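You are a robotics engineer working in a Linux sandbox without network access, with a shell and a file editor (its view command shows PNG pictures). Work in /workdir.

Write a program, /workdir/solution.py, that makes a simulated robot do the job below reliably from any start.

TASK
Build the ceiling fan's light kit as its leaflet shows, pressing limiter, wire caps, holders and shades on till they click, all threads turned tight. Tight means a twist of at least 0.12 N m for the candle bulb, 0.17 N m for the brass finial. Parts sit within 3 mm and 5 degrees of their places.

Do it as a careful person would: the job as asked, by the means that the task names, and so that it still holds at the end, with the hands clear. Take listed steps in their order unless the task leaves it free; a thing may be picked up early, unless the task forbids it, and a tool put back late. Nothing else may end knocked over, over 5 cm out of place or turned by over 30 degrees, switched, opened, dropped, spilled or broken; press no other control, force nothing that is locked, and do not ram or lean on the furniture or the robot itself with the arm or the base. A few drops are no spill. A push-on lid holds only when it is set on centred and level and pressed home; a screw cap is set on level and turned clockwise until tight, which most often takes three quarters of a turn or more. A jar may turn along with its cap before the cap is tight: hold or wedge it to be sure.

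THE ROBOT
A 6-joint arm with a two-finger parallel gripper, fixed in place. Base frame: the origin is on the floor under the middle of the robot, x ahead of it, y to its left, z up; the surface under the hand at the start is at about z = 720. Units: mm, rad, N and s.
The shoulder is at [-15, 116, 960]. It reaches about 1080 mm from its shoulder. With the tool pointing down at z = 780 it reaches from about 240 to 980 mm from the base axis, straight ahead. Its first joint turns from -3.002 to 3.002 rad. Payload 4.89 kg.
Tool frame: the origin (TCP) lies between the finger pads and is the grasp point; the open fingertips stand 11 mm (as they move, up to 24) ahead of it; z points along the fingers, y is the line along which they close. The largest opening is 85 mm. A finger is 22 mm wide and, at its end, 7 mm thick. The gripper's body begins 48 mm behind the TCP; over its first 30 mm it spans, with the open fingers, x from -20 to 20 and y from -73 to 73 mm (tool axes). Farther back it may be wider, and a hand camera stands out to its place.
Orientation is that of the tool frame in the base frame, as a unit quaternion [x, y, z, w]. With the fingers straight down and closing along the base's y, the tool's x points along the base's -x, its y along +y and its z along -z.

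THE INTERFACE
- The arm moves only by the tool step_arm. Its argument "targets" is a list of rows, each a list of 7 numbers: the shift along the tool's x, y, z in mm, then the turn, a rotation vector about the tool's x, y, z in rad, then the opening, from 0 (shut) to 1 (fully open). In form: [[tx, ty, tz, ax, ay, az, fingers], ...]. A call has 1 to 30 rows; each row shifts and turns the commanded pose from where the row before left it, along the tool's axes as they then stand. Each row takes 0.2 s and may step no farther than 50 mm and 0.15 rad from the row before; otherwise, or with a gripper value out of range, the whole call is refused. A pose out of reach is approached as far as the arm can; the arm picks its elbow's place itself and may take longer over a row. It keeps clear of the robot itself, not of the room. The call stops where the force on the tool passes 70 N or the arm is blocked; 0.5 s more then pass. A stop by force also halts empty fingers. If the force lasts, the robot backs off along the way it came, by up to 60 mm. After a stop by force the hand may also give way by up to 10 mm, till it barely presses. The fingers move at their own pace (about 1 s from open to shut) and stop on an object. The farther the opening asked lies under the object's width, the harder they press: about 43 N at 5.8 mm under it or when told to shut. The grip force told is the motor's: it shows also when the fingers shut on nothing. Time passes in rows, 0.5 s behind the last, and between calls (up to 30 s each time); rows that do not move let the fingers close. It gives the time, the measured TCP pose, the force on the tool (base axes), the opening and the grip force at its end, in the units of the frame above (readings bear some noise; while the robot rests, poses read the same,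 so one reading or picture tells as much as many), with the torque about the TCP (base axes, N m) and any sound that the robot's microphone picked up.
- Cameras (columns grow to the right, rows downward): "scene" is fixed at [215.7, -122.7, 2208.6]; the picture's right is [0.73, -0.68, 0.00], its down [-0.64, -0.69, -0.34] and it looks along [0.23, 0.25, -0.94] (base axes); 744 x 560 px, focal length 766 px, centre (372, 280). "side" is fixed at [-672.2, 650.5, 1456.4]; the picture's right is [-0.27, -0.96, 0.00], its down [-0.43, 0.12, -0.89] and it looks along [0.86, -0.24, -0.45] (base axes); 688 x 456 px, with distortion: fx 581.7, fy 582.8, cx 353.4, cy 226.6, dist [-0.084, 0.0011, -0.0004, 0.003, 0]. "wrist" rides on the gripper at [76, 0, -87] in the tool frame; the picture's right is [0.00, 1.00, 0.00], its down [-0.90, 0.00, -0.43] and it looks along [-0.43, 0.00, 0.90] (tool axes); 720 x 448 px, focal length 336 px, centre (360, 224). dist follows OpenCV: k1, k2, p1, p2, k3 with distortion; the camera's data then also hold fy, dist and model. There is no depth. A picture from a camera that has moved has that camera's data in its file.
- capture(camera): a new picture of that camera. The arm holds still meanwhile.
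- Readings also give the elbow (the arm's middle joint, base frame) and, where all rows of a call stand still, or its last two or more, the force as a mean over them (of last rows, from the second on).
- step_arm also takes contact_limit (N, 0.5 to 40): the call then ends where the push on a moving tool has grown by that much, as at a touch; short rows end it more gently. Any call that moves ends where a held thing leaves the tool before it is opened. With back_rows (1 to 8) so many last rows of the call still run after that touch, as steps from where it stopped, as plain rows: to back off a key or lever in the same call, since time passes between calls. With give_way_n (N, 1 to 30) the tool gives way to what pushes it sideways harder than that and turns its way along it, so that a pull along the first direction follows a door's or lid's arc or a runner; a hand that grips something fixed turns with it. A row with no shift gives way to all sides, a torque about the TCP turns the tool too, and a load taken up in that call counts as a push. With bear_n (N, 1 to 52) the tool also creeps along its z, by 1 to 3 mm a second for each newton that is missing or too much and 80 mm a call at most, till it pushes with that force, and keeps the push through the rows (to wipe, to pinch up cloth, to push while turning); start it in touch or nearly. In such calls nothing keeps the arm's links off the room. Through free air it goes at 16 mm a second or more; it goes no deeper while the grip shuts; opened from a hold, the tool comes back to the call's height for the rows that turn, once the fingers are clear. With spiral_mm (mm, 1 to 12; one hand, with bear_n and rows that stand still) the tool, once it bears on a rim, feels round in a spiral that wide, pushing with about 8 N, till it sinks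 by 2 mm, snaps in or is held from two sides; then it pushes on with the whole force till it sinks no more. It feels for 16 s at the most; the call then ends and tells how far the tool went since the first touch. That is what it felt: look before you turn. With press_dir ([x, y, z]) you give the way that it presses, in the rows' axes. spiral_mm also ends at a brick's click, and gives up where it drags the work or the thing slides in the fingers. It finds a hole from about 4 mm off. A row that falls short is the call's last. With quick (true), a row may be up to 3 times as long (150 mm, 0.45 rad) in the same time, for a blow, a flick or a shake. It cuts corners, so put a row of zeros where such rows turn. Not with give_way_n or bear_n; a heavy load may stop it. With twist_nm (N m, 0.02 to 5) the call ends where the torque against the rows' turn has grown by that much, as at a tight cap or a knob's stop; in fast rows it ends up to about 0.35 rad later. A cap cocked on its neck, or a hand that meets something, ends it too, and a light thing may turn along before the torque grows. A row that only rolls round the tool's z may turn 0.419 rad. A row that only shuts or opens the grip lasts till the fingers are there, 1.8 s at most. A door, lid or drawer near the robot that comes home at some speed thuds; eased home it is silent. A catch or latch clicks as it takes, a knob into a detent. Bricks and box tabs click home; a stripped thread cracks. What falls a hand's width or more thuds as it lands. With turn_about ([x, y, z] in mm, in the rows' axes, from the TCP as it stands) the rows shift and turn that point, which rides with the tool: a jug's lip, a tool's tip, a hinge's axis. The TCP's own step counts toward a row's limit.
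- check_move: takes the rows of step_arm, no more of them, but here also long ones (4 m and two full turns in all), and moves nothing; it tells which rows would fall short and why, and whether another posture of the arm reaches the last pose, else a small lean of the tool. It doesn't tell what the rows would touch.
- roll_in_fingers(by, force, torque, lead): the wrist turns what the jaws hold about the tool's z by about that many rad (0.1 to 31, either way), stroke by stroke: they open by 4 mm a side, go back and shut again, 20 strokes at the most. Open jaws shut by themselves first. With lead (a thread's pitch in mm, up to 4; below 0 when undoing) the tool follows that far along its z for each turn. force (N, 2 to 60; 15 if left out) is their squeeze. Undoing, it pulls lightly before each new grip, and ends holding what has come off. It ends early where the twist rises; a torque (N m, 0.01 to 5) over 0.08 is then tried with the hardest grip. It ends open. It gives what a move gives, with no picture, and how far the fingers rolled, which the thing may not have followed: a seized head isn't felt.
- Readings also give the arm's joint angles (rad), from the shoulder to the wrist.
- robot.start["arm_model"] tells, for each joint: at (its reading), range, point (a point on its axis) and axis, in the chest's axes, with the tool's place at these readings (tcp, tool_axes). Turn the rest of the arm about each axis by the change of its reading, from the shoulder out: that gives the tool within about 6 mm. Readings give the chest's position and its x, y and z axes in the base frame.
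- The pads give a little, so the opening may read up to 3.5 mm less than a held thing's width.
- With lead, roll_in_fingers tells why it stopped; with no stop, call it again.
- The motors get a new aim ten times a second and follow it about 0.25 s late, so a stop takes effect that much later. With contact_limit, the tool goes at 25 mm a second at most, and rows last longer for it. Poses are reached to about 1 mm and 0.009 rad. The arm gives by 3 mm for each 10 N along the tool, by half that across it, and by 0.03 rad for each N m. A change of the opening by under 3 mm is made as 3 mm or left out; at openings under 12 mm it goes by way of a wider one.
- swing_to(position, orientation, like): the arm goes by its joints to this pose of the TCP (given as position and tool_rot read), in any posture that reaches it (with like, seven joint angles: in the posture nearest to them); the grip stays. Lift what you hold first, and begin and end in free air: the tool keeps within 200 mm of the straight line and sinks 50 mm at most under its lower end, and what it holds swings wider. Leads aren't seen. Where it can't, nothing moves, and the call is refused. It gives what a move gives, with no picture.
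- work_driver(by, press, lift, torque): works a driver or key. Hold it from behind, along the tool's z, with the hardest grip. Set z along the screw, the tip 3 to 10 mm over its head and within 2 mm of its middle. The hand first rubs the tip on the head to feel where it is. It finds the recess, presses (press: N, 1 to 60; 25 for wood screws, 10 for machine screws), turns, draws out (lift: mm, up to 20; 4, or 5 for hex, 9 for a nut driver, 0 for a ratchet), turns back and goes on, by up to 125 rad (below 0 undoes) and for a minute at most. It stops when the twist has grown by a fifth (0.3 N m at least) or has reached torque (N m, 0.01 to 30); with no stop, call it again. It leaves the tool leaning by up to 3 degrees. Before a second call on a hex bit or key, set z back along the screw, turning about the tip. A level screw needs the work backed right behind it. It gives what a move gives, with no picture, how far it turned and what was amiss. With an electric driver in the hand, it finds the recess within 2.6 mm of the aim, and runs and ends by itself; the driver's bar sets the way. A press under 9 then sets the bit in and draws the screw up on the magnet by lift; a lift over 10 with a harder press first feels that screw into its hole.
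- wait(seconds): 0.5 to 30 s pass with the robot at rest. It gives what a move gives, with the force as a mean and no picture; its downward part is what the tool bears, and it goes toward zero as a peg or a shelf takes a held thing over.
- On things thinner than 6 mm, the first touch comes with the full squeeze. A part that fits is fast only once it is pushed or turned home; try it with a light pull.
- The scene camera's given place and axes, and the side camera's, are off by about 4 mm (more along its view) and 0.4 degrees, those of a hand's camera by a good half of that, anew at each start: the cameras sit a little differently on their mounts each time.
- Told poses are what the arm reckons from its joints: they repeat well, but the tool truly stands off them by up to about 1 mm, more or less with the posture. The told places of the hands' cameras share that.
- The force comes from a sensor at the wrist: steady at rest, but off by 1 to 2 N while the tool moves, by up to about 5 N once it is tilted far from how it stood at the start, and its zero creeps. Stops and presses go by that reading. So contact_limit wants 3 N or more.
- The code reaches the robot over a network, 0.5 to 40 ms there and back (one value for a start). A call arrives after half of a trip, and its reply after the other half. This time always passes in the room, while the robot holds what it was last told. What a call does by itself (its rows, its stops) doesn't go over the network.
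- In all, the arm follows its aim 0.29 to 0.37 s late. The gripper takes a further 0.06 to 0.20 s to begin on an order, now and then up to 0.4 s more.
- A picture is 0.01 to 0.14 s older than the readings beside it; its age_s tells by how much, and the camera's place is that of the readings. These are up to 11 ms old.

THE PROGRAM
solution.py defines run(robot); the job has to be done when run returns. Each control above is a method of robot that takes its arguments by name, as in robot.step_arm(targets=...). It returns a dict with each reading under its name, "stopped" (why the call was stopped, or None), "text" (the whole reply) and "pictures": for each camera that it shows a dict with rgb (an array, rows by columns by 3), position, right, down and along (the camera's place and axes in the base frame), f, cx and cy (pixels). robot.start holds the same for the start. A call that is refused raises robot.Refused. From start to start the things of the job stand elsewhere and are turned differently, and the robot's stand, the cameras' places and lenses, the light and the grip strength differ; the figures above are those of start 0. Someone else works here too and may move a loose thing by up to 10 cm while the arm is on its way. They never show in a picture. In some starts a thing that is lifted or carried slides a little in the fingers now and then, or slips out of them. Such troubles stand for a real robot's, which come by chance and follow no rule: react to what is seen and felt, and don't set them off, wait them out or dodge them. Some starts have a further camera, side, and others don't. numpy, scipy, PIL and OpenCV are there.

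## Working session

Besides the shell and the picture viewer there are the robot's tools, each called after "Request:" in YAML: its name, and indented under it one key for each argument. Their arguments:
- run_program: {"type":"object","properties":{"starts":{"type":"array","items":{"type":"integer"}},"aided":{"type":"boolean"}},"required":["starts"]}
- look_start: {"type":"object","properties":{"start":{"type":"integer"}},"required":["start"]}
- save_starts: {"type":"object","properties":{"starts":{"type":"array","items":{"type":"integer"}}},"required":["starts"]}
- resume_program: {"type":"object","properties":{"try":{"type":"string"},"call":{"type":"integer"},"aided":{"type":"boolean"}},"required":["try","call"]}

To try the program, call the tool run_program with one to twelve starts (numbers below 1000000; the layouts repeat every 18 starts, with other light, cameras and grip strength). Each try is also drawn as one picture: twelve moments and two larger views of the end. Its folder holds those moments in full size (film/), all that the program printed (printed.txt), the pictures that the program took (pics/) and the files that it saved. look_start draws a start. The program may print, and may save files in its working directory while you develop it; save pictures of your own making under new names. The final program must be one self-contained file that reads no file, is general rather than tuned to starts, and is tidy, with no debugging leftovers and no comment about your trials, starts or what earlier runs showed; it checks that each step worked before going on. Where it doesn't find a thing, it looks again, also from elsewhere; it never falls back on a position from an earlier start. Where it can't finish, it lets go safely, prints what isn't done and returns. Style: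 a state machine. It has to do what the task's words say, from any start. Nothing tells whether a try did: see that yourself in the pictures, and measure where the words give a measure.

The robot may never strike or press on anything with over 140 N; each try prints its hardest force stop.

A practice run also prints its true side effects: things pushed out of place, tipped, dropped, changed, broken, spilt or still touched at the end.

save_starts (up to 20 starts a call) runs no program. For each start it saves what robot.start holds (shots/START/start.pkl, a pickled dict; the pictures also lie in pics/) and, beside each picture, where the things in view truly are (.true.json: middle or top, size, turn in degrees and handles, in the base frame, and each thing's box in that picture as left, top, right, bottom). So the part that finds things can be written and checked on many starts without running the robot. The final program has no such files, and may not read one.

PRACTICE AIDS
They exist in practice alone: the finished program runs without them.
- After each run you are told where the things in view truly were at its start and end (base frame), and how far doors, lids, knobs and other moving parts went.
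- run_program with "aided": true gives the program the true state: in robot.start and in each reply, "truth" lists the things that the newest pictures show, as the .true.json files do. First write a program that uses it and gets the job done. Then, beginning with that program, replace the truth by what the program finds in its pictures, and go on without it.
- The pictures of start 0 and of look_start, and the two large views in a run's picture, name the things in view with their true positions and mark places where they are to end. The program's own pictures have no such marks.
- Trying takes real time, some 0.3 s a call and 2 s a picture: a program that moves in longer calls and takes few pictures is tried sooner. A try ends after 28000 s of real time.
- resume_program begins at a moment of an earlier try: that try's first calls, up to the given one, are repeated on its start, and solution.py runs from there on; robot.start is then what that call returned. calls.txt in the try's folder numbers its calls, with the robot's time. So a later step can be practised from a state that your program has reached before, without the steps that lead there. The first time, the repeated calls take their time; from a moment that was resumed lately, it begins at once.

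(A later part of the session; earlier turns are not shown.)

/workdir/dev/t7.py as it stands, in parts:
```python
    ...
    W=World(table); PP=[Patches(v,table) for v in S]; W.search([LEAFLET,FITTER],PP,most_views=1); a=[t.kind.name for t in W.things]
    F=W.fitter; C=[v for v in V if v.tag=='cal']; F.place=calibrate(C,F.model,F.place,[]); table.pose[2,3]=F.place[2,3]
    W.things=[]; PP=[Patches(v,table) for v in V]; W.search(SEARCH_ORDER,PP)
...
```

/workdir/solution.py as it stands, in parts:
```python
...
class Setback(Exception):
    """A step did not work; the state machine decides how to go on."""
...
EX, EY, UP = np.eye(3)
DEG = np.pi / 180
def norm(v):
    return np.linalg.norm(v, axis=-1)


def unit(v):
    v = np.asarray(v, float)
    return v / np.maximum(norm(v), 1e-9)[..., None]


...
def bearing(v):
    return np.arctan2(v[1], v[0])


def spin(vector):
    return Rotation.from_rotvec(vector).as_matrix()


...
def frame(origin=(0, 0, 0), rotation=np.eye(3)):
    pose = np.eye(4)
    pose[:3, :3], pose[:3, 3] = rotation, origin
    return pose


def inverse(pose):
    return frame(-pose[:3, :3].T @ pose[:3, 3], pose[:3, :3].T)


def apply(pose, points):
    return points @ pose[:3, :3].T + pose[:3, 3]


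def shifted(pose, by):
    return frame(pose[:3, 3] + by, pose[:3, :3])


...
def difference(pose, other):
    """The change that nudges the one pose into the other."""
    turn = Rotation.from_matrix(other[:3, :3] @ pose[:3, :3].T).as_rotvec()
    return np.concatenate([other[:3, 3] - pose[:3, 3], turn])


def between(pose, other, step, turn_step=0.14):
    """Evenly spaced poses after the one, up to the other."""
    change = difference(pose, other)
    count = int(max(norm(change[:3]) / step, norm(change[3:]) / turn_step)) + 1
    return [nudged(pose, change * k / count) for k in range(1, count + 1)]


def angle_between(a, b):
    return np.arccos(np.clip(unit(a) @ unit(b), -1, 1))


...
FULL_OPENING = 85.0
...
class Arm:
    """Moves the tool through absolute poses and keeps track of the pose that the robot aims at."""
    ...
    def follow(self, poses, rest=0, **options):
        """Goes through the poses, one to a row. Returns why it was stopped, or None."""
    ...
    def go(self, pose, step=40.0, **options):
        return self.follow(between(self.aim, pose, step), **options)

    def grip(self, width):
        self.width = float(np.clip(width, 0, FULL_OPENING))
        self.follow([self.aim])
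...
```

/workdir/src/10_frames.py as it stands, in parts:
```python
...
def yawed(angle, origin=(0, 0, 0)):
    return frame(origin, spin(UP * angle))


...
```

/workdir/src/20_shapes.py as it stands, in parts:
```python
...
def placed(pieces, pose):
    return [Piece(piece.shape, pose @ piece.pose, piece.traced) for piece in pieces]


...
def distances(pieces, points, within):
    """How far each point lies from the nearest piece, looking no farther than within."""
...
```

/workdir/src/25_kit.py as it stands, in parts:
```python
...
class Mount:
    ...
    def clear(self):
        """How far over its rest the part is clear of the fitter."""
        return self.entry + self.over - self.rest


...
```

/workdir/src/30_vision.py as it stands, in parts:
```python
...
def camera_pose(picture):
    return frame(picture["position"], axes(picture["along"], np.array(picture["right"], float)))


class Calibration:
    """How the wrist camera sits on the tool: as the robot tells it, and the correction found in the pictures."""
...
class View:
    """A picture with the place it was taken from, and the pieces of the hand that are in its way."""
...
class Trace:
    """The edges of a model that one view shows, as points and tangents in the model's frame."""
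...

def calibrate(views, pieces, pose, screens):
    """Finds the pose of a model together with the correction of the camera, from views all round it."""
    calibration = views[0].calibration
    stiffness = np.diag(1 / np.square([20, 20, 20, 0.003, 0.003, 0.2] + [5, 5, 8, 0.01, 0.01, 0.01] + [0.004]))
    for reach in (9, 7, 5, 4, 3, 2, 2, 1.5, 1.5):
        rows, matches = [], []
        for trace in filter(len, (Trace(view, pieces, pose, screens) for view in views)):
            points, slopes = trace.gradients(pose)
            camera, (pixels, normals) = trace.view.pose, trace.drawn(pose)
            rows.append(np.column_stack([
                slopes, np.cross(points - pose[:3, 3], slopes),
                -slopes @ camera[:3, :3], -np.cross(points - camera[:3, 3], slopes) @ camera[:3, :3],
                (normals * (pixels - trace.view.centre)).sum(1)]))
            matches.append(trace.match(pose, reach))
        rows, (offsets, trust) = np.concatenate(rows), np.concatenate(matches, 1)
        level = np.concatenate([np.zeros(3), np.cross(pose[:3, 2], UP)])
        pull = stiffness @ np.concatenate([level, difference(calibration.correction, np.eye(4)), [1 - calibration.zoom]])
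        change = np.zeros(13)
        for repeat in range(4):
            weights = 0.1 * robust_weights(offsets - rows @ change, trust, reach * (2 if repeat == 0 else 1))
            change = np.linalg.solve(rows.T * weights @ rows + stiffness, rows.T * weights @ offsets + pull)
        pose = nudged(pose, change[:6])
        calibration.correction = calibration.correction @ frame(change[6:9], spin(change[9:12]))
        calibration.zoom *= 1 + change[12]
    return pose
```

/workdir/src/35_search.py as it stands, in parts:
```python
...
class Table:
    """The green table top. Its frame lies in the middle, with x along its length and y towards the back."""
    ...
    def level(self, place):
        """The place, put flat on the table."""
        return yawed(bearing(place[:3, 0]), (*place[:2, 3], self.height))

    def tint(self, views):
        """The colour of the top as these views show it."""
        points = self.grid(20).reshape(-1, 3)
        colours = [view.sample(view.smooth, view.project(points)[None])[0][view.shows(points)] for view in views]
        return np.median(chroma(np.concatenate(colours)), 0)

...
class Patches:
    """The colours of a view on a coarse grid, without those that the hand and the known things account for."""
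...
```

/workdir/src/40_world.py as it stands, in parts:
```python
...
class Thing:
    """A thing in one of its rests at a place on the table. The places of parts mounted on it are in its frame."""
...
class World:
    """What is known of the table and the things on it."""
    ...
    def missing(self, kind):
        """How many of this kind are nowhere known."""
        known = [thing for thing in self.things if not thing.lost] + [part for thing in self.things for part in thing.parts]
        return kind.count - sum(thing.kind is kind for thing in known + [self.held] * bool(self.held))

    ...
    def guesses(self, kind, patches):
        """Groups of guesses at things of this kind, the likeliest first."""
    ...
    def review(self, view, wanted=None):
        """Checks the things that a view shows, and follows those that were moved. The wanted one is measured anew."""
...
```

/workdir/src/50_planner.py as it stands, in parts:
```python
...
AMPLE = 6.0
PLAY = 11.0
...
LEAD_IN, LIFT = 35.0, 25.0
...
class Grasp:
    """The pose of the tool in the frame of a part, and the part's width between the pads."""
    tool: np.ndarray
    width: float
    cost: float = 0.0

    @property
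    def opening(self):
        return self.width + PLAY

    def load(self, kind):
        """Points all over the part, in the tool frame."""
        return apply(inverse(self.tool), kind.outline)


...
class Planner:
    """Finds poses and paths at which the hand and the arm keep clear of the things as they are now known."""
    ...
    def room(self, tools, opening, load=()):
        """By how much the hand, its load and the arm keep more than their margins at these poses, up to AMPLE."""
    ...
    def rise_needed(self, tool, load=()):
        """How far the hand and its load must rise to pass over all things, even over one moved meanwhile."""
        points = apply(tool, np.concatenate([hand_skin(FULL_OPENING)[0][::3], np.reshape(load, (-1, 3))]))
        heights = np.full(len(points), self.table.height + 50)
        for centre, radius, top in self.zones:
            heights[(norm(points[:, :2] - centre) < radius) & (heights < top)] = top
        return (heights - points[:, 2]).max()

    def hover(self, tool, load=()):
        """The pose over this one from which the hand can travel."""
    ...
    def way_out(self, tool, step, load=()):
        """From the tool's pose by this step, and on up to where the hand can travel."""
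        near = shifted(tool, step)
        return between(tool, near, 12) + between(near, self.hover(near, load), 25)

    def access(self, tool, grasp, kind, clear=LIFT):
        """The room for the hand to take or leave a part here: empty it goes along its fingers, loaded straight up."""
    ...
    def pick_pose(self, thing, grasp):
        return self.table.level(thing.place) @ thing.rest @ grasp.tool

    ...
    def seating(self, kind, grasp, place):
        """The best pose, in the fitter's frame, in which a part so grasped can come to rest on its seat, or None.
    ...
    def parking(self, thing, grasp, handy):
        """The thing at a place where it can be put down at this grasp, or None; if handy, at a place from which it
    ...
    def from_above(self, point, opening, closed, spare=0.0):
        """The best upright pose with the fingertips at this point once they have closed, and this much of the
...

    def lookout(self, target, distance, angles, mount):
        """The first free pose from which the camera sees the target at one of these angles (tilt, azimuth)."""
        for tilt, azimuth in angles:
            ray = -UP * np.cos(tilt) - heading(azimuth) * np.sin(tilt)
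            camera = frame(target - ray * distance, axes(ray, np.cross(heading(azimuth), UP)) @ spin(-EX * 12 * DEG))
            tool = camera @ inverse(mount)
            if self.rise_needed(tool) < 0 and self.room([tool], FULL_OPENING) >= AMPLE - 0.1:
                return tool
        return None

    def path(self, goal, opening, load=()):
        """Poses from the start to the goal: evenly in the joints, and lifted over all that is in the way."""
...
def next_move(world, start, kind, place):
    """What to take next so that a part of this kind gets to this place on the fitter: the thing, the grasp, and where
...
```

```bash
cd /workdir && cat > src/60_operator.py <<'E'


# -------------------------------------------------------------------------------------------- operator

IN_HAND = (2, 0.3, 2, 0.01, 0.06, 0.03)
PINCHED = (3, 1.5, 3, 0.06, 0.08, 0.05)
PRESS_FORCES = (24, 32, 39, 45, 50)


class Operator:
    """Looks, moves, and handles parts; every move is checked, and raises a Setback if it did not work."""

    def __init__(self, robot):
        self.robot, self.arm, self.calibration = robot, Arm(robot), Calibration()
        self.calibration.note(self.arm.pose, robot.start["pictures"]["wrist"])
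        self.world = World(Table(View(robot.start["pictures"]["scene"])))
        self.grasp = None

    def planner(self, *without):
        return Planner(self.world, self.arm.aim, *without)

    @property
    def load(self):
        return self.grasp.load(self.world.held.kind) if self.world.held else ()

    # ---- looking

    def picture(self):
        picture = self.robot.capture(camera="wrist")["pictures"]["wrist"]
        self.calibration.note(self.arm.pose, picture)
        view = View(picture, self.calibration, self.arm.opening)
        if self.world.held:
            self.measure_grasp(view)
            view.hand += placed(self.world.held.kind.pieces, view.tool @ inverse(self.grasp.tool))
        return view

    def look(self, wanted=None):
        return self.world.review(self.picture(), wanted)

    def measure_grasp(self, view):
        """Finds how the part sits between the fingers; it may have slid or swung."""
        kind, tool = self.world.held.kind, view.tool
        pieces, spread = placed(kind.pieces, inverse(self.grasp.tool)), PINCHED if kind is SHADE else IN_HAND
        down = -tool[2, :3] * (1, 0, 1)
        starts = [tool @ frame(down * slide, spin(EY * swing)) for slide in (0, 4, 8) for swing in (0, -0.15, 0.15)]
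        fits = [fit_pose([view], pieces, start, spread, along=tool[:3, :3]) for start in starts]
        best = max(fits, key=lambda fit: fit.score + 0.05 * (fit is fits[0]))
        if best.score > LEAST_SCORE:
            self.grasp = Grasp(self.grasp.tool @ inverse(best.pose) @ tool, self.grasp.width)

    def go_to_look(self, target, distance, angles):
        """Takes the camera to where it sees the target; tells whether there is such a place."""
        tool = self.planner().lookout(target, distance, angles, self.calibration.mount, self.load)
        if tool is not None:
            self.travel(tool)
        return tool is not None

    # ---- moving

    def move(self, poses, rest=0, **options):
        """Follows the poses, and tells whether they were cut short by a touch."""
        stopped = self.arm.follow(poses, rest, **options)
        if self.world.held:
            if stopped:
                self.arm.follow([], rest=3)
            if self.arm.opening < max(self.grasp.width - 6, self.grasp.width / 3):
                self.give_up_load()
                raise Setback("the part slipped out of the fingers")
        return bool(stopped)

    def give_up_load(self):
        part, self.world.held = self.world.held, None
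        part.place, part.lost = self.world.table.level(self.arm.pose), True
        self.world.things.append(part)

    def run_through(self, poses, rest=1):
        if poses and (self.move(poses, rest) or norm(difference(self.arm.pose, poses[-1])[:3]) > 4):
            raise Setback("the arm did not get where it was sent")

    def travel(self, goal):
        if not self.world.held:
            self.arm.width = FULL_OPENING
        width = self.grasp.width if self.world.held else FULL_OPENING
        self.run_through(self.planner().path(goal, width, self.load))

    def creep(self, goal):
        """Goes straight to the goal, feeling for anything in the way."""
        if self.move(between(self.arm.aim, goal, 10, 0.05), rest=1, contact_limit=6):
            raise Setback("something is in the way of the hand")

    def feel(self, goal, step=1.5):
        """Goes slowly towards the goal until it touches. Returns how far short of it the tool stays."""
        way = unit(goal[:3, 3] - self.arm.aim[:3, 3])
        slow = shifted(goal, -way * min(10, norm(difference(self.arm.aim, goal)[:3])))
        self.move(between(self.arm.aim, slow, 3) + between(slow, goal, step), contact_limit=4)
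        return way @ (goal[:3, 3] - self.arm.pose[:3, 3])

    def leave(self, step):
        """Goes by this step, and on up to where the hand can travel."""
        poses = self.planner().way_out(self.arm.aim, step, self.load)
        if self.move(poses, rest=1):
            self.run_through(self.planner().way_out(self.arm.aim, step / 4, self.load))

    def bear_down(self, force, **options):
        """Pushes down with this force, then stands at the depth it reached without pushing."""
        down = -self.arm.pose[2, :3]
        self.move([], rest=5, bear_n=force, press_dir=[float(value) for value in down], **options)
        self.arm.aim, reached = shifted(self.arm.pose, -UP * force * (0.15 + 0.15 * down[2] ** 2)), self.arm.pose
        return reached

    # ---- handling

    def take(self, part, grasp):
        """From just before the grasp: closes in, grips the part and lifts it."""
        tool = self.planner().pick_pose(part, grasp)
        self.arm.go(shifted(tool, -tool[:3, 2] * LEAD_IN))
        short = self.feel(tool, step=2.5)
        if short > 3.5:
            raise Setback(f"the fingers met something over the {part.kind.name}")
        if self.arm.reading["stopped"]:
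            self.arm.go(shifted(self.arm.aim, UP * 1.2))
        self.arm.grip(0)
        if not max(grasp.width - 4.5, grasp.width / 2) < self.arm.opening < grasp.width + 3:
            self.arm.grip(grasp.opening)
            raise Setback(f"the fingers did not close on the {part.kind.name}")
        self.grasp = Grasp(inverse(self.world.table.level(part.place) @ part.rest) @ self.arm.pose, grasp.width)
        self.world.things.remove(part)
        self.world.held = part
        self.leave(UP * LIFT)

    def release(self):
        self.world.held = None
        self.arm.grip(self.grasp.opening)
        self.leave(-self.arm.aim[:3, 2] * LEAD_IN)

    def press(self, clicks):
        """Pushes down harder and harder until there have been more than so many clicks. Tells whether there were."""
        for force in PRESS_FORCES:
            reached = self.bear_down(force)
            if self.arm.clicks > clicks:
                break
        self.move(between(self.arm.aim, reached, 5))
        return self.arm.clicks > clicks

    def run_in(self, thread, turns):
        """Screws the part between the fingers on until it bears, and tells whether it did within so many turns."""
        left = 2 * np.pi * turns
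        while left > 0.5:
            reading = self.robot.roll_in_fingers(by=min(left, 4 * np.pi), force=15, torque=0.08, lead=thread.pitch)
            self.arm.take(reading, True)
            self.arm.width = self.arm.opening
            if "twist" in (reading["stopped"] or ""):
                return True
            left -= max(abs(reading["fingers rolled"]), 1.0)
        return False

    def twist(self):
        """The torque with which the part resists a clockwise turn, as a mean of some readings."""
        return np.mean([self.robot.wait(seconds=0.5)["wrist_torque"][2] for _ in range(4)])

    def tighten(self, thread):
        """Turns on in small steps until the twist is well over what is asked. Returns the twist."""
        zero, width = self.twist(), self.arm.opening
        self.arm.grip(0)
        for _ in range(12):
            self.move([self.arm.aim @ yawed(0.03)], rest=1)
            twist = self.twist() - zero
            if twist > 1.4 * thread.torque:
                break
        self.arm.grip(width)
        return twist
E
cat > src/70_job.py <<'E'


# --------------------------------------------------------------------------------------- state machine

MOST_SETBACKS, MOST_PLANS = 8, 20


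@dataclass(eq=False)
class Seat:
    """One step of the leaflet: a part of this kind at this place on the fitter."""
    kind: Kind
    place: np.ndarray
    part: Thing = None
    fast: bool = False
    plans: int = 0
    setbacks: int = 0


class Job(Operator):
    """The states of the job. Each does one step and returns the next state."""

    def __init__(self, robot):
        super().__init__(robot)
        self.seats = []
        self.seat = Seat(FITTER, np.zeros(3))
        self.part = self.goal = self.seat_pose = None
        self.clicks = self.jams = 0

    def run(self):
        state = self.survey
        while state:
            try:
                state = state()
            except (Setback, self.robot.Refused) as trouble:
                print(f"{self.seat.kind.name}: {trouble}")
                self.seat.setbacks += 1
                state = self.recover if self.seat.setbacks <= MOST_SETBACKS + 3 else self.report

    # ---- finding things

    def scan(self, shift):
        """Takes pictures all over the part of the table that the arm reaches."""
        table, views = self.world.table, []
        for row, depth in enumerate((110 + shift, 370 + shift)):
            for along in np.arange(-2, 3)[::(-1) ** row] * 240 + shift:
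                target = apply(table.pose, np.array([along, depth - table.half[1], 0]))
                angles = [(tilt * DEG, bearing(-target) + shift / 150) for tilt in (13, 20, 27, 34, 41, 48)]
                if self.go_to_look(target, 440, angles):
                    views.append(self.picture())
        return views

    def circle_fitter(self):
        """Takes close pictures of the fitter from all sides."""
        target, front, views = self.world.fitter.place[:3, 3] + UP * 75, bearing(-self.world.table.pose[:3, 1]), []
        for azimuth, tilt in ((0, 40), (-70, 20), (-130, 38), (-170, 15), (130, 15), (80, 40), (0, 5)):
            angles = [(share * tilt * DEG, front + (azimuth + turn) * DEG) for share in (1, 0.6) for turn in (0, 20, -20)]
            if any(self.go_to_look(target, distance, angles) for distance in (260, 300, 350)):
                views.append(self.picture())
        return views

    def survey(self):
        """Finds the fitter, calibrates the wrist camera on it, and then finds all else."""
        world, table = self.world, self.world.table
        world.things = []
        views = self.scan(shift=40 * self.seat.setbacks % 130)
        self.calibration.table_tint = table.tint(views)
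        world.search((LEAFLET, FITTER), [Patches(view, table) for view in views], most_views=1)
        if world.missing(FITTER):
            raise Setback("it is not to be seen")
        close = self.circle_fitter()
        if len(close) < 4:
            raise Setback("it cannot be seen from enough sides")
        table.pose[2, 3] = calibrate(close, FITTER.pieces, world.fitter.place)[2, 3]
        world.things = []
        world.search(SEARCH_ORDER, [Patches(view, table) for view in views + close])
        if world.missing(FITTER):
            raise Setback("it is no longer where it was seen")
        fitter = world.fitter.place
        self.seats = [Seat(kind, place) for kind in BUILD_ORDER
                      for place in sorted(kind.mount.places, key=lambda place: -norm(apply(fitter, place)[:2]))]
        return self.search

    def search(self):
        """Looks for lost things round their last places, and for what is still missing all over the table."""
        world = self.world
        for thing in [thing for thing in world.things if thing.lost]:
            patches = []
            for turn, tilt in ((0, 13), (80, 22), (-80, 22), (0, 40)):
                angles = [((tilt + more) * DEG, bearing(-thing.middle) + turn * DEG) for more in (0, 10, 20, 30)]
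                if thing.lost and self.go_to_look(thing.place[:3, 3], 430, angles):
                    patches.append(self.look())
                    world.search([thing.kind] * thing.lost, patches)
        for shift in (0, 110):
            if any(world.missing(kind) > 0 for kind in (FITTER, self.seat.kind)) or not self.seat.plans \
                    and any(world.missing(kind) > 0 for kind in SEARCH_ORDER):
                world.search(SEARCH_ORDER, [world.review(view) for view in self.scan(shift)])
        if world.fitter.lost:
            raise Setback("the fitter is not to be seen")
        world.things = [thing for thing in world.things if not thing.lost]
        return self.carry if world.held else self.choose

    # ---- moving parts

    def choose(self):
        """Decides on the next step, and on the part and the grasp for it."""
        if all(seat.fast for seat in self.seats):
            return self.inspect
        self.seat = seat = next(seat for seat in self.seats if not seat.fast)
        if seat.plans >= MOST_PLANS:
            return self.give_up
        seat.plans += 1
        if any(thing.lost for thing in self.world.things) or not (seat.part or self.world.all(seat.kind)):
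            return self.search
        if seat.part:
            return self.screw if isinstance(seat.kind.fixing, Thread) else self.snap if seat.kind.fixing else self.check
        self.part, self.grasp, self.goal = next_move(self.world, self.arm.aim, seat.kind, seat.place)
        return self.fetch

    def fetch(self):
        """Comes down to the part in two stages, looking at it before each, and takes it."""
        part, grasp, rest = self.part, self.grasp, self.part.rest
        planned = self.planner().pick_pose(part, grasp)
        lead_in = -planned[:3, 2] * LEAD_IN
        self.travel(self.planner().hover(shifted(planned, lead_in)))
        for close in (False, True):
            if close:
                self.arm.grip(grasp.opening)
                self.creep(shifted(self.planner().pick_pose(part, grasp), lead_in))
            self.look(part)
            tool = self.planner().pick_pose(part, grasp)
            change = difference(planned, tool)
            if part.lost or part.rest is not rest or norm(change[:3]) > 12 or norm(change[3:]) > 0.3 \
                    or self.planner(part).access(tool, grasp, part.kind) < -1:
                self.withdraw()
                return self.choose
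        self.take(part, grasp)
        self.jams = 0
        return self.carry

    def carry(self):
        """Brings the part over its seat, and on down to just above it."""
        kind, mount = self.seat.kind, self.seat.kind.mount
        self.seat_pose = self.planner().seating(kind, self.grasp, self.seat.place) if self.goal == "seat" else None
        if self.seat_pose is None:
            return self.park
        planned = self.over_seat()
        self.travel(self.planner().hover(planned, self.load))
        self.look(self.world.fitter)
        if self.world.fitter.lost:
            raise Setback("the fitter is not where it was")
        self.check_way_to_seat(planned)
        self.travel(self.planner().hover(self.over_seat(), self.load))
        self.creep(self.over_seat())
        return self.insert

    def over_seat(self):
        """The pose of the tool with the part just clear over its seat."""
        return shifted(self.world.fitter.place @ self.seat_pose @ self.grasp.tool, UP * self.seat.kind.mount.clear)

    def check_way_to_seat(self, planned):
        kind, over = self.seat.kind, self.over_seat()
        if norm(difference(planned, over)[:3]) > 25 \
                or self.planner().access(shifted(over, -UP * kind.mount.clear), self.grasp, kind, kind.mount.clear) < -2:
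            raise Setback("the way to the seat is not as planned")

    def park(self):
        """Puts the part down at a free place."""
        part, handy = self.world.held, self.goal != "aside"
        new = self.planner().parking(part, self.grasp, handy) or self.planner().parking(part, self.grasp, False)
        if not new:
            raise Setback("there is no place to put the part down")
        self.travel(self.planner().hover(shifted(new.pose @ self.grasp.tool, UP * LIFT), self.load))
        self.look()
        tool = new.pose @ self.grasp.tool
        if self.planner().access(tool, self.grasp, part.kind) < -2 \
                or distances(self.planner().pieces, apply(new.pose, part.kind.outline), 10).min() < 8:
            raise Setback("the place to put the part down is no longer free")
        self.creep(shifted(tool, UP * 12))
        if self.feel(shifted(tool, -UP * 2)) > 9:
            raise Setback("the part met something on its way down")
        self.world.things.append(new)
        self.release()
        return self.choose

    def insert(self):
        """Lines the part up with its seat by sight, and lowers it until it rests there."""
        seat, mount, fitter = self.seat, self.seat.kind.mount, self.world.fitter
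        for _ in range(3):
            planned = self.arm.aim
            self.look(fitter)
            if fitter.lost:
                raise Setback("the fitter is not where it was")
            self.check_way_to_seat(planned)
            change = difference(planned, self.over_seat())
            self.run_through(between(planned, self.over_seat(), 5, 0.05))
            if norm(change[:3]) < 1.5 and norm(change[3:]) < 0.03:
                break
        self.clicks = self.arm.clicks
        at_rest, depth = shifted(self.over_seat(), -UP * mount.clear), mount.entry - mount.rest
        height = self.feel(shifted(at_rest, -UP * 3)) - 3
        entered = height < depth - 2.2
        if height > 1.8 and (entered or self.jams and height < depth + 3):
            reached = self.bear_down(9) if entered else self.bear_down(9, spiral_mm=4)
            self.move([reached])
            height = reached[2, 3] - at_rest[2, 3]
        if height > min(3.5, depth - 2.2):
            self.jams += 1
            self.goal = "seat" if self.jams < 4 else "handy"
            raise Setback(f"it stays {height:.0f} mm over its seat")
        if isinstance(seat.kind.fixing, Snap) and seat.kind.fixing.held and self.arm.clicks == self.clicks:
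            self.press(self.clicks)
        seat.part = Thing(seat.kind, self.seat_pose)
        fitter.parts.append(seat.part)
        self.release()
        return self.check if isinstance(seat.kind.fixing, Snap) and self.arm.clicks > self.clicks else self.choose

    # ---- fastening

    def come_over(self, height, opening, closed, spare=0.0):
        """Brings the upright hand over the seat; returns its pose with the fingertips at this height on the part."""
        fitter, point = self.world.fitter, self.seat.place + UP * (self.seat.kind.mount.rest + height)
        tool = self.planner().from_above(apply(fitter.place, point), opening, closed, spare)
        on_fitter = inverse(fitter.place) @ tool
        self.travel(self.planner().hover(tool))
        for close in (False, True):
            if close:
                self.arm.grip(opening)
                above = self.seat.kind.pieces[0].shape.half[2] * 2 - height + 12
                self.creep(shifted(fitter.place @ on_fitter, UP * above))
            patch = self.look(fitter)
            if fitter.lost or norm(difference(tool, fitter.place @ on_fitter)[:3]) > 15:
                raise Setback("the fitter is not where it was")
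            if not close:
                self.expect_part(patch)
        self.arm.go(shifted(fitter.place @ on_fitter, UP * above))
        return fitter.place @ on_fitter

    def expect_part(self, patch):
        """Makes sure that the picture shows the part on its seat."""
        seat, fitter = self.seat, self.world.fitter
        others = [part for part in fitter.parts if part is not seat.part]
        screens = self.world.screens(fitter) + Thing(FITTER, fitter.place, parts=others).pieces
        pose = fitter.place @ seat.part.pose
        fit = fit_pose([patch.view], seat.kind.pieces, pose, (2, 2, 1, 0.03, 0.03, 0.1), screens)
        if fit.score < 0.8 * LEAST_SCORE or norm(apply(fit.pose, seat.kind.middle) - apply(pose, seat.kind.middle)) > 4:
            fitter.parts, seat.part = others, None
            raise Setback("it is not on its seat")

    def snap(self):
        """Presses the part on with the fingertips until it clicks."""
        snap, clicks = self.seat.kind.fixing, self.clicks
        tool = self.come_over(snap.top, snap.opening, snap.opening)
        if self.feel(shifted(tool, -UP * 5)) > 10:
            raise Setback("it stands too high to be pressed on")
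        clicked = self.arm.clicks > clicks or self.press(clicks)
        self.leave(UP * LIFT)
        if not clicked:
            raise Setback("it did not click")
        return self.check

    def screw(self):
        """Screws the part on and turns it tight."""
        kind, thread = self.seat.kind, self.seat.kind.fixing
        tool = self.come_over(thread.tips, kind.grip.width + PLAY + 3, kind.grip.width, spare=2.0)
        if self.feel(tool, step=2.5) > 3:
            raise Setback("the fingers met something on their way round it")
        travel = kind.mount.rest - kind.mount.home
        bears = self.run_in(thread, travel / thread.pitch + 2.5)
        twist = self.tighten(thread) if bears else 0.0
        self.arm.grip(kind.grip.width + PLAY + 3)
        self.leave(UP * LIFT)
        if twist < 1.1 * thread.torque:
            raise Setback("it is not tight")
        return self.check

    def check(self):
        """Looks whether the part sits at its place."""
        seat = self.seat
        seat.part.place = yawed(bearing(seat.part.place[:3, 0]), seat.place + UP * seat.kind.mount.home)
        self.arm.grip(FULL_OPENING)
        patch = self.look(self.world.fitter)
        if self.world.fitter.lost:
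            raise Setback("the fitter is not where it was")
        self.expect_part(patch)
        seat.fast = True
        return self.choose

    # ---- trouble and the end

    def withdraw(self):
        """Backs off to where the hand can travel."""
        if self.planner().rise_needed(self.arm.aim, self.load) > 0:
            self.leave(UP * LIFT * 2 if self.world.held else -self.arm.aim[:3, 2] * LEAD_IN)

    def recover(self):
        self.withdraw()
        if self.seat.setbacks > MOST_SETBACKS:
            return self.give_up
        if not self.seats:
            return self.survey
        if self.world.held:
            return self.search if self.world.fitter.lost else self.carry
        return self.choose

    def give_up(self):
        if self.world.held:
            self.goal = "aside"
            self.park()
        return self.report

    def inspect(self):
        """Leaves the hand clear above the finished kit."""
        target = self.world.fitter.place[:3, 3] + UP * 120
        self.go_to_look(target, 380, [(tilt * DEG, bearing(-target)) for tilt in (25, 13)])
        self.look(self.world.fitter)
        return self.report

    def report(self):
        undone = [seat.kind.name for seat in self.seats if not seat.fast] if self.seats else ["all of the kit"]
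        print("Not done: " + ", ".join(undone) if undone else "The light kit is built.")


def run(robot):
    Job(robot).run()
E
python3 - <<'E'
s=open('/workdir/src/30_vision.py').read()
s=s.replace('''    @property
    def told_mount(self):''','''    def note(self, tool, picture):
        self.told_mounts.append(inverse(tool) @ camera_pose(picture))

    @property
    def told_mount(self):''')
s=s.replace("def calibrate(views, pieces, pose, screens):","def calibrate(views, pieces, pose):").replace("(Trace(view, pieces, pose, screens) for view in views)):\n            points, slopes","(Trace(view, pieces, pose) for view in views)):\n            points, slopes")
open('/workdir/src/30_vision.py','w').write(s)
s=open('/workdir/src/50_planner.py').read()
s=s.replace("def lookout(self, target, distance, angles, mount):","def lookout(self, target, distance, angles, mount, load):").replace("if self.rise_needed(tool) < 0 and self.room([tool], FULL_OPENING) >= AMPLE - 0.1:","if self.rise_needed(tool, load) < 0 and self.room([tool], FULL_OPENING, load) >= AMPLE - 0.1:")
open('/workdir/src/50_planner.py','w').write(s)
E
sed -i 's/F.place,\[\])/F.place)/' dev/t7.py
cat > dev/debug.py <<'E'


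# ======== dev only
import pickle,time as _time,os
np.set_printoptions(precision=1,suppress=True,linewidth=200)
LOG=open('log.txt','w'); _T0=_time.time(); CUR={'n':0,'job':None,'calls':0}
def log(*a):
    j=CUR['job']; print(f"[{j.arm.reading.get('time',0):.0f}s c{CUR['calls']} p{CUR['n']}]" if j else '',*a,file=LOG,flush=True)
def d6(c): return np.array2string(np.r_[c[:3],c[3:]/DEG])
def snapshot(j):
    th=lambda t:dict(kind=t.kind.name,place=t.place,rest=t.rest,parts=[th(p) for p in t.parts],seen=t.seen_from,lost=t.lost)
    w=j.world
    return dict(table=(w.table.pose,w.table.half),things=[th(t) for t in w.things],held=w.held and th(w.held),grasp=j.grasp and (j.grasp.tool,j.grasp.width),cal=dict(vars(j.calibration),told_mounts=[j.calibration.told_mount]),
                seats=[(s.kind.name,s.place,s.part is not None,s.fast) for s in j.seats],aim=j.arm.aim,width=j.arm.width)
def restore(j,d):
    KN={k.name:k for k in SEARCH_ORDER}
    def th(t):
        k=KN[t['kind']]; r=next((r for r in list(k.rests)+[IN_RACK] if np.allclose(r,t['rest'])),t['rest'])
        return Thing(k,t['place'],r,[th(p) for p in t['parts']],t['seen'],t['lost'])
    w=j.world; w.table.pose,w.table.half=d['table']; w.things=[th(t) for t in d['things']]; vars(j.calibration).update(d['cal']); w.held=d['held'] and th(d['held']); j.grasp=d['grasp'] and Grasp(*d['grasp'])
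    j.seats=[Seat(KN[n],p,None,f) for n,p,h,f in d['seats']]
    for s,(n,p,h,f) in zip(j.seats,d['seats']):
        if h: s.part=next(q for q in w.fitter.parts if q.kind is s.kind and norm(q.place[:2,3]-p[:2])<1)
class Spy:
    def __init__(s,r): s.r=r; s.start=r.start; s.Refused=r.Refused
    def __getattr__(s,name):
        def call(**k):
            r=getattr(s.r,name)(**k); CUR['calls']+=1
            if name!='capture' and (r.get('stopped') or 'heard' in r['text'] or name=='roll_in_fingers' or 'bear_n' in k):
                extra=[l for l in r['text'].split('\n') if not l.startswith(('time','position','tool_rot','force','wrist_torque','opening','grip_force','joint angles','elbow','chest','joints allow','truth','mean force'))]
                log('  ',name,{a:b for a,b in k.items() if a not in('targets','press_dir')},r['position'],'F',r['force'],'o',r['opening'],' | '.join(extra).replace("the commanded pose now lies on the row's line, as far along as the tool got",'')[:260])
            if name=='capture': CUR['pic']=r['pictures']['wrist']; CUR['truth']=r.get('truth')
            return r
        return call
def wrap(cls,name,after=None,before=None):
    f=getattr(cls,name)
    def g(self,*a,**k):
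        b=before(self,*a,**k) if before else None
        r=f(self,*a,**k)
        if after: after(self,r,b,*a,**k)
        return r
    g.__name__=name; setattr(cls,name,g)
def _state(name):
    def before(j):
        log(name.upper(),j.seat.kind.name,f'real {_time.time()-_T0:.0f}s')
        if name=='choose': pickle.dump(snapshot(j),open(f"state_{CUR['calls']}.pkl",'wb'))
    wrap(Job,name,before=before)
for _n in 'survey search choose fetch carry park insert snap screw check recover give_up inspect'.split(): _state(_n)
wrap(Job,'choose',after=lambda j,r,b:r.__name__=='fetch' and log('   plan',j.part.kind.name,j.part.middle,j.goal,'w',round(j.grasp.width),'lean',round(angle_between((j.part.pose@j.grasp.tool)[:3,2],-UP)/DEG)))
def _pic(j,view,b):
    os.makedirs('d',exist_ok=True); CUR['n']+=1; p=dict(CUR['pic']); p['rgb']=cv2.imencode('.png',p['rgb'])[1]
    pickle.dump(dict(pic=p,tool=j.arm.pose,opening=j.arm.opening,truth=CUR['truth'],state=snapshot(j),before=b),open(f"d/{CUR['n']:03d}.pkl",'wb'))
wrap(Operator,'picture',after=_pic,before=lambda j:j.grasp and j.grasp.tool)
_fit=fit_pose; FITS=[]
def fit_pose(*a,**k):
    f=_fit(*a,**k); FITS.append(f); return f
def _mg(j,r,old,view):
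    t=view.tool; a,b=inverse(old),inverse(j.grasp.tool)
    log('   in hand: origin moved (tool axes)',d6(difference(a,b)),'scores',np.array([f.score*100 for f in FITS]).round(),FITS[0].count)
wrap(Operator,'measure_grasp',before=lambda j,v:(FITS.clear(),j.grasp.tool)[1],after=_mg)
def _rv(w,r,old,view,wanted=None):
    if wanted in old: log('   saw',wanted.kind.name,'LOST' if wanted.lost else d6(difference(old[wanted][0],wanted.place)),getattr(wanted,'_s',''))
    for t in w.things:
        if t not in old: log('   NEW',t.kind.name,t.middle)
        elif t is not wanted and (t.lost!=old[t][2] or norm(t.middle-old[t][1])>6): log('   other',t.kind.name,'LOST' if t.lost else 'moved',old[t][1],t.middle,getattr(t,'_s',''))
wrap(World,'review',before=lambda w,v,wanted=None:{t:(t.place,t.middle,t.lost) for t in w.things},after=_rv)
def _ms(w,r,b,guesses,patches,screens):
    f=max(FITS,key=lambda f:f.score); guesses[0]._s=f'score {f.score:.2f} n{f.count}'
wrap(World,'measure',before=lambda *a:FITS.clear(),after=_ms)
wrap(Operator,'feel',after=lambda j,r,b,*a,**k:log('   feel short',round(r,1),'F',j.arm.reading['force']))
wrap(Operator,'twist',after=lambda j,r,b:log('   twist',round(r,3)))
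_ep=Job.expect_part
def _expect(j,patch):
    FITS.clear(); pose=j.world.fitter.place@j.seat.part.pose
    try: _ep(j,patch)
    finally: log('   part',d6(difference(pose,FITS[0].pose)),round(FITS[0].score,2),FITS[0].count)
Job.expect_part=_expect
_print=print
def print(*a,**k):
    _print(*a,**k)
    if 'file' not in k: log('!!',*a)
RESUME=None
def run(robot):
    start=robot.start
    if RESUME:
        d=pickle.loads(RESUME); j=Job.__new__(Job); j.robot=Spy(robot); j.arm=Arm(j.robot); j.calibration=Calibration(); j.world=World(Table.__new__(Table)); j.grasp=None
        j.seat=Seat(FITTER,np.zeros(3)); j.part=j.goal=j.seat_pose=None; j.clicks=j.jams=0; restore(j,d); j.arm.aim=d['aim']; j.survey=j.choose; CUR['calls']=RESUME_CALL
    else: j=Job(Spy(robot))
    CUR['job']=j; j.run(); log('END real',round(_time.time()-_T0))
E
cat > build.sh <<'E'
#!/bin/bash
# build.sh            -> final program
# build.sh dev [state.pkl] [extra.py] -> with logging (and a saved state to resume from)
cd /workdir; cat src/*.py > solution.py
if [ "$1" = dev ]; then
  cat dev/debug.py >> solution.py
  if [ -n "$2" ] && [ "$2" != - ]; then python3 -c "
import sys,re; f=sys.argv[1]; print('RESUME='+repr(open(f,'rb').read())); print('RESUME_CALL='+re.search(r'state_(\d+)',f).group(1))" $2 >> solution.py; fi
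  if [ -n "$3" ]; then cat $3 >> solution.py; fi
fi
python3 -m py_compile solution.py && wc -l solution.py
E
chmod +x build.sh; ./build.sh dev
```

```text
1928 solution.py
```

Request:
run_program:
  starts: [0]

```text
start 0: the program ran to its end; ended at 125 s after 62 calls; force stops 0; side effects: none; picture: runs/024_start0/film.png
truly, at the start (base frame, mm): fan light fitter middle [511.0, 313.0, 791.0], turned -49.0 degrees; hub cover middle [853.0, 213.0, 747.0], turned 170.0 degrees; shade holder middle [558.0, 105.0, 730.0], turned -49.0 degrees; candle bulb middle [645.0, 464.0, 738.0], turned 163.0 degrees; glass shade middle [304.0, 694.0, 768.0], turned -138.0 degrees; shade holder middle [609.0, -7.0, 730.0], turned -41.0 degrees; candle bulb middle [649.0, 213.0, 738.0], turned 171.0 degrees; glass shade middle [414.0, 591.0, 768.0], turned 175.0 degrees; shade holder middle [858.0, -130.0, 730.0], turned -92.0 degrees; candle bulb middle [759.0, 275.0, 738.0], turned 9.0 degrees; glass shade middle [330.0, 449.0, 768.0], turned -42.0 degrees; shade holder middle [888.0, 43.0, 730.0], turned 15.0 degrees; candle bulb middle [684.0, 15.0, 738.0], turned 127.0 degrees; glass shade middle [216.0, 565.0, 768.0], turned 152.0 degrees; wire cap middle [409.0, 211.0, 727.0], turned 26.0 degrees; wire cap middle [441.0, 189.0, 727.0], turned 64.0 degrees
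truly, at the end (base frame, mm): fan light fitter middle [511.0, 313.0, 791.0], turned -48.0 degrees; hub cover middle [853.0, 213.0, 747.0], turned 170.0 degrees; shade holder middle [558.0, 105.0, 730.0], turned -49.0 degrees; candle bulb middle [645.0, 464.0, 738.0], turned 163.0 degrees; glass shade middle [304.0, 694.0, 768.0], turned -138.0 degrees; shade holder middle [609.0, -7.0, 730.0], turned -41.0 degrees; candle bulb middle [649.0, 213.0, 738.0], turned 171.0 degrees; glass shade middle [414.0, 591.0, 768.0], turned 175.0 degrees; shade holder middle [858.0, -130.0, 730.0], turned -92.0 degrees; candle bulb middle [759.0, 275.0, 738.0], turned 9.0 degrees; glass shade middle [330.0, 449.0, 768.0], turned -42.0 degrees; shade holder middle [888.0, 43.0, 730.0], turned 15.0 degrees; candle bulb middle [684.0, 15.0, 738.0], turned 127.0 degrees; glass shade middle [216.0, 565.0, 768.0], turned 152.0 degrees; wire cap middle [409.0, 211.0, 727.0], turned 26.0 degrees; wire cap middle [441.0, 189.0, 727.0], turned 64.0 degrees
limiter: there is no room for the hand
limiter: there is no room for the hand
limiter: there is no room for the hand
limiter: there is no room for the hand
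limiter: there is no room for the hand
limiter: there is no room for the hand
limiter: there is no room for the hand
limiter: there is no room for the hand
limiter: there is no room for the hand
Not done: limiter, wire cap, wire cap, cover, finial, holder, holder, holder, holder, bulb, bulb, bulb, bulb, shade, shade, shade, shade
```

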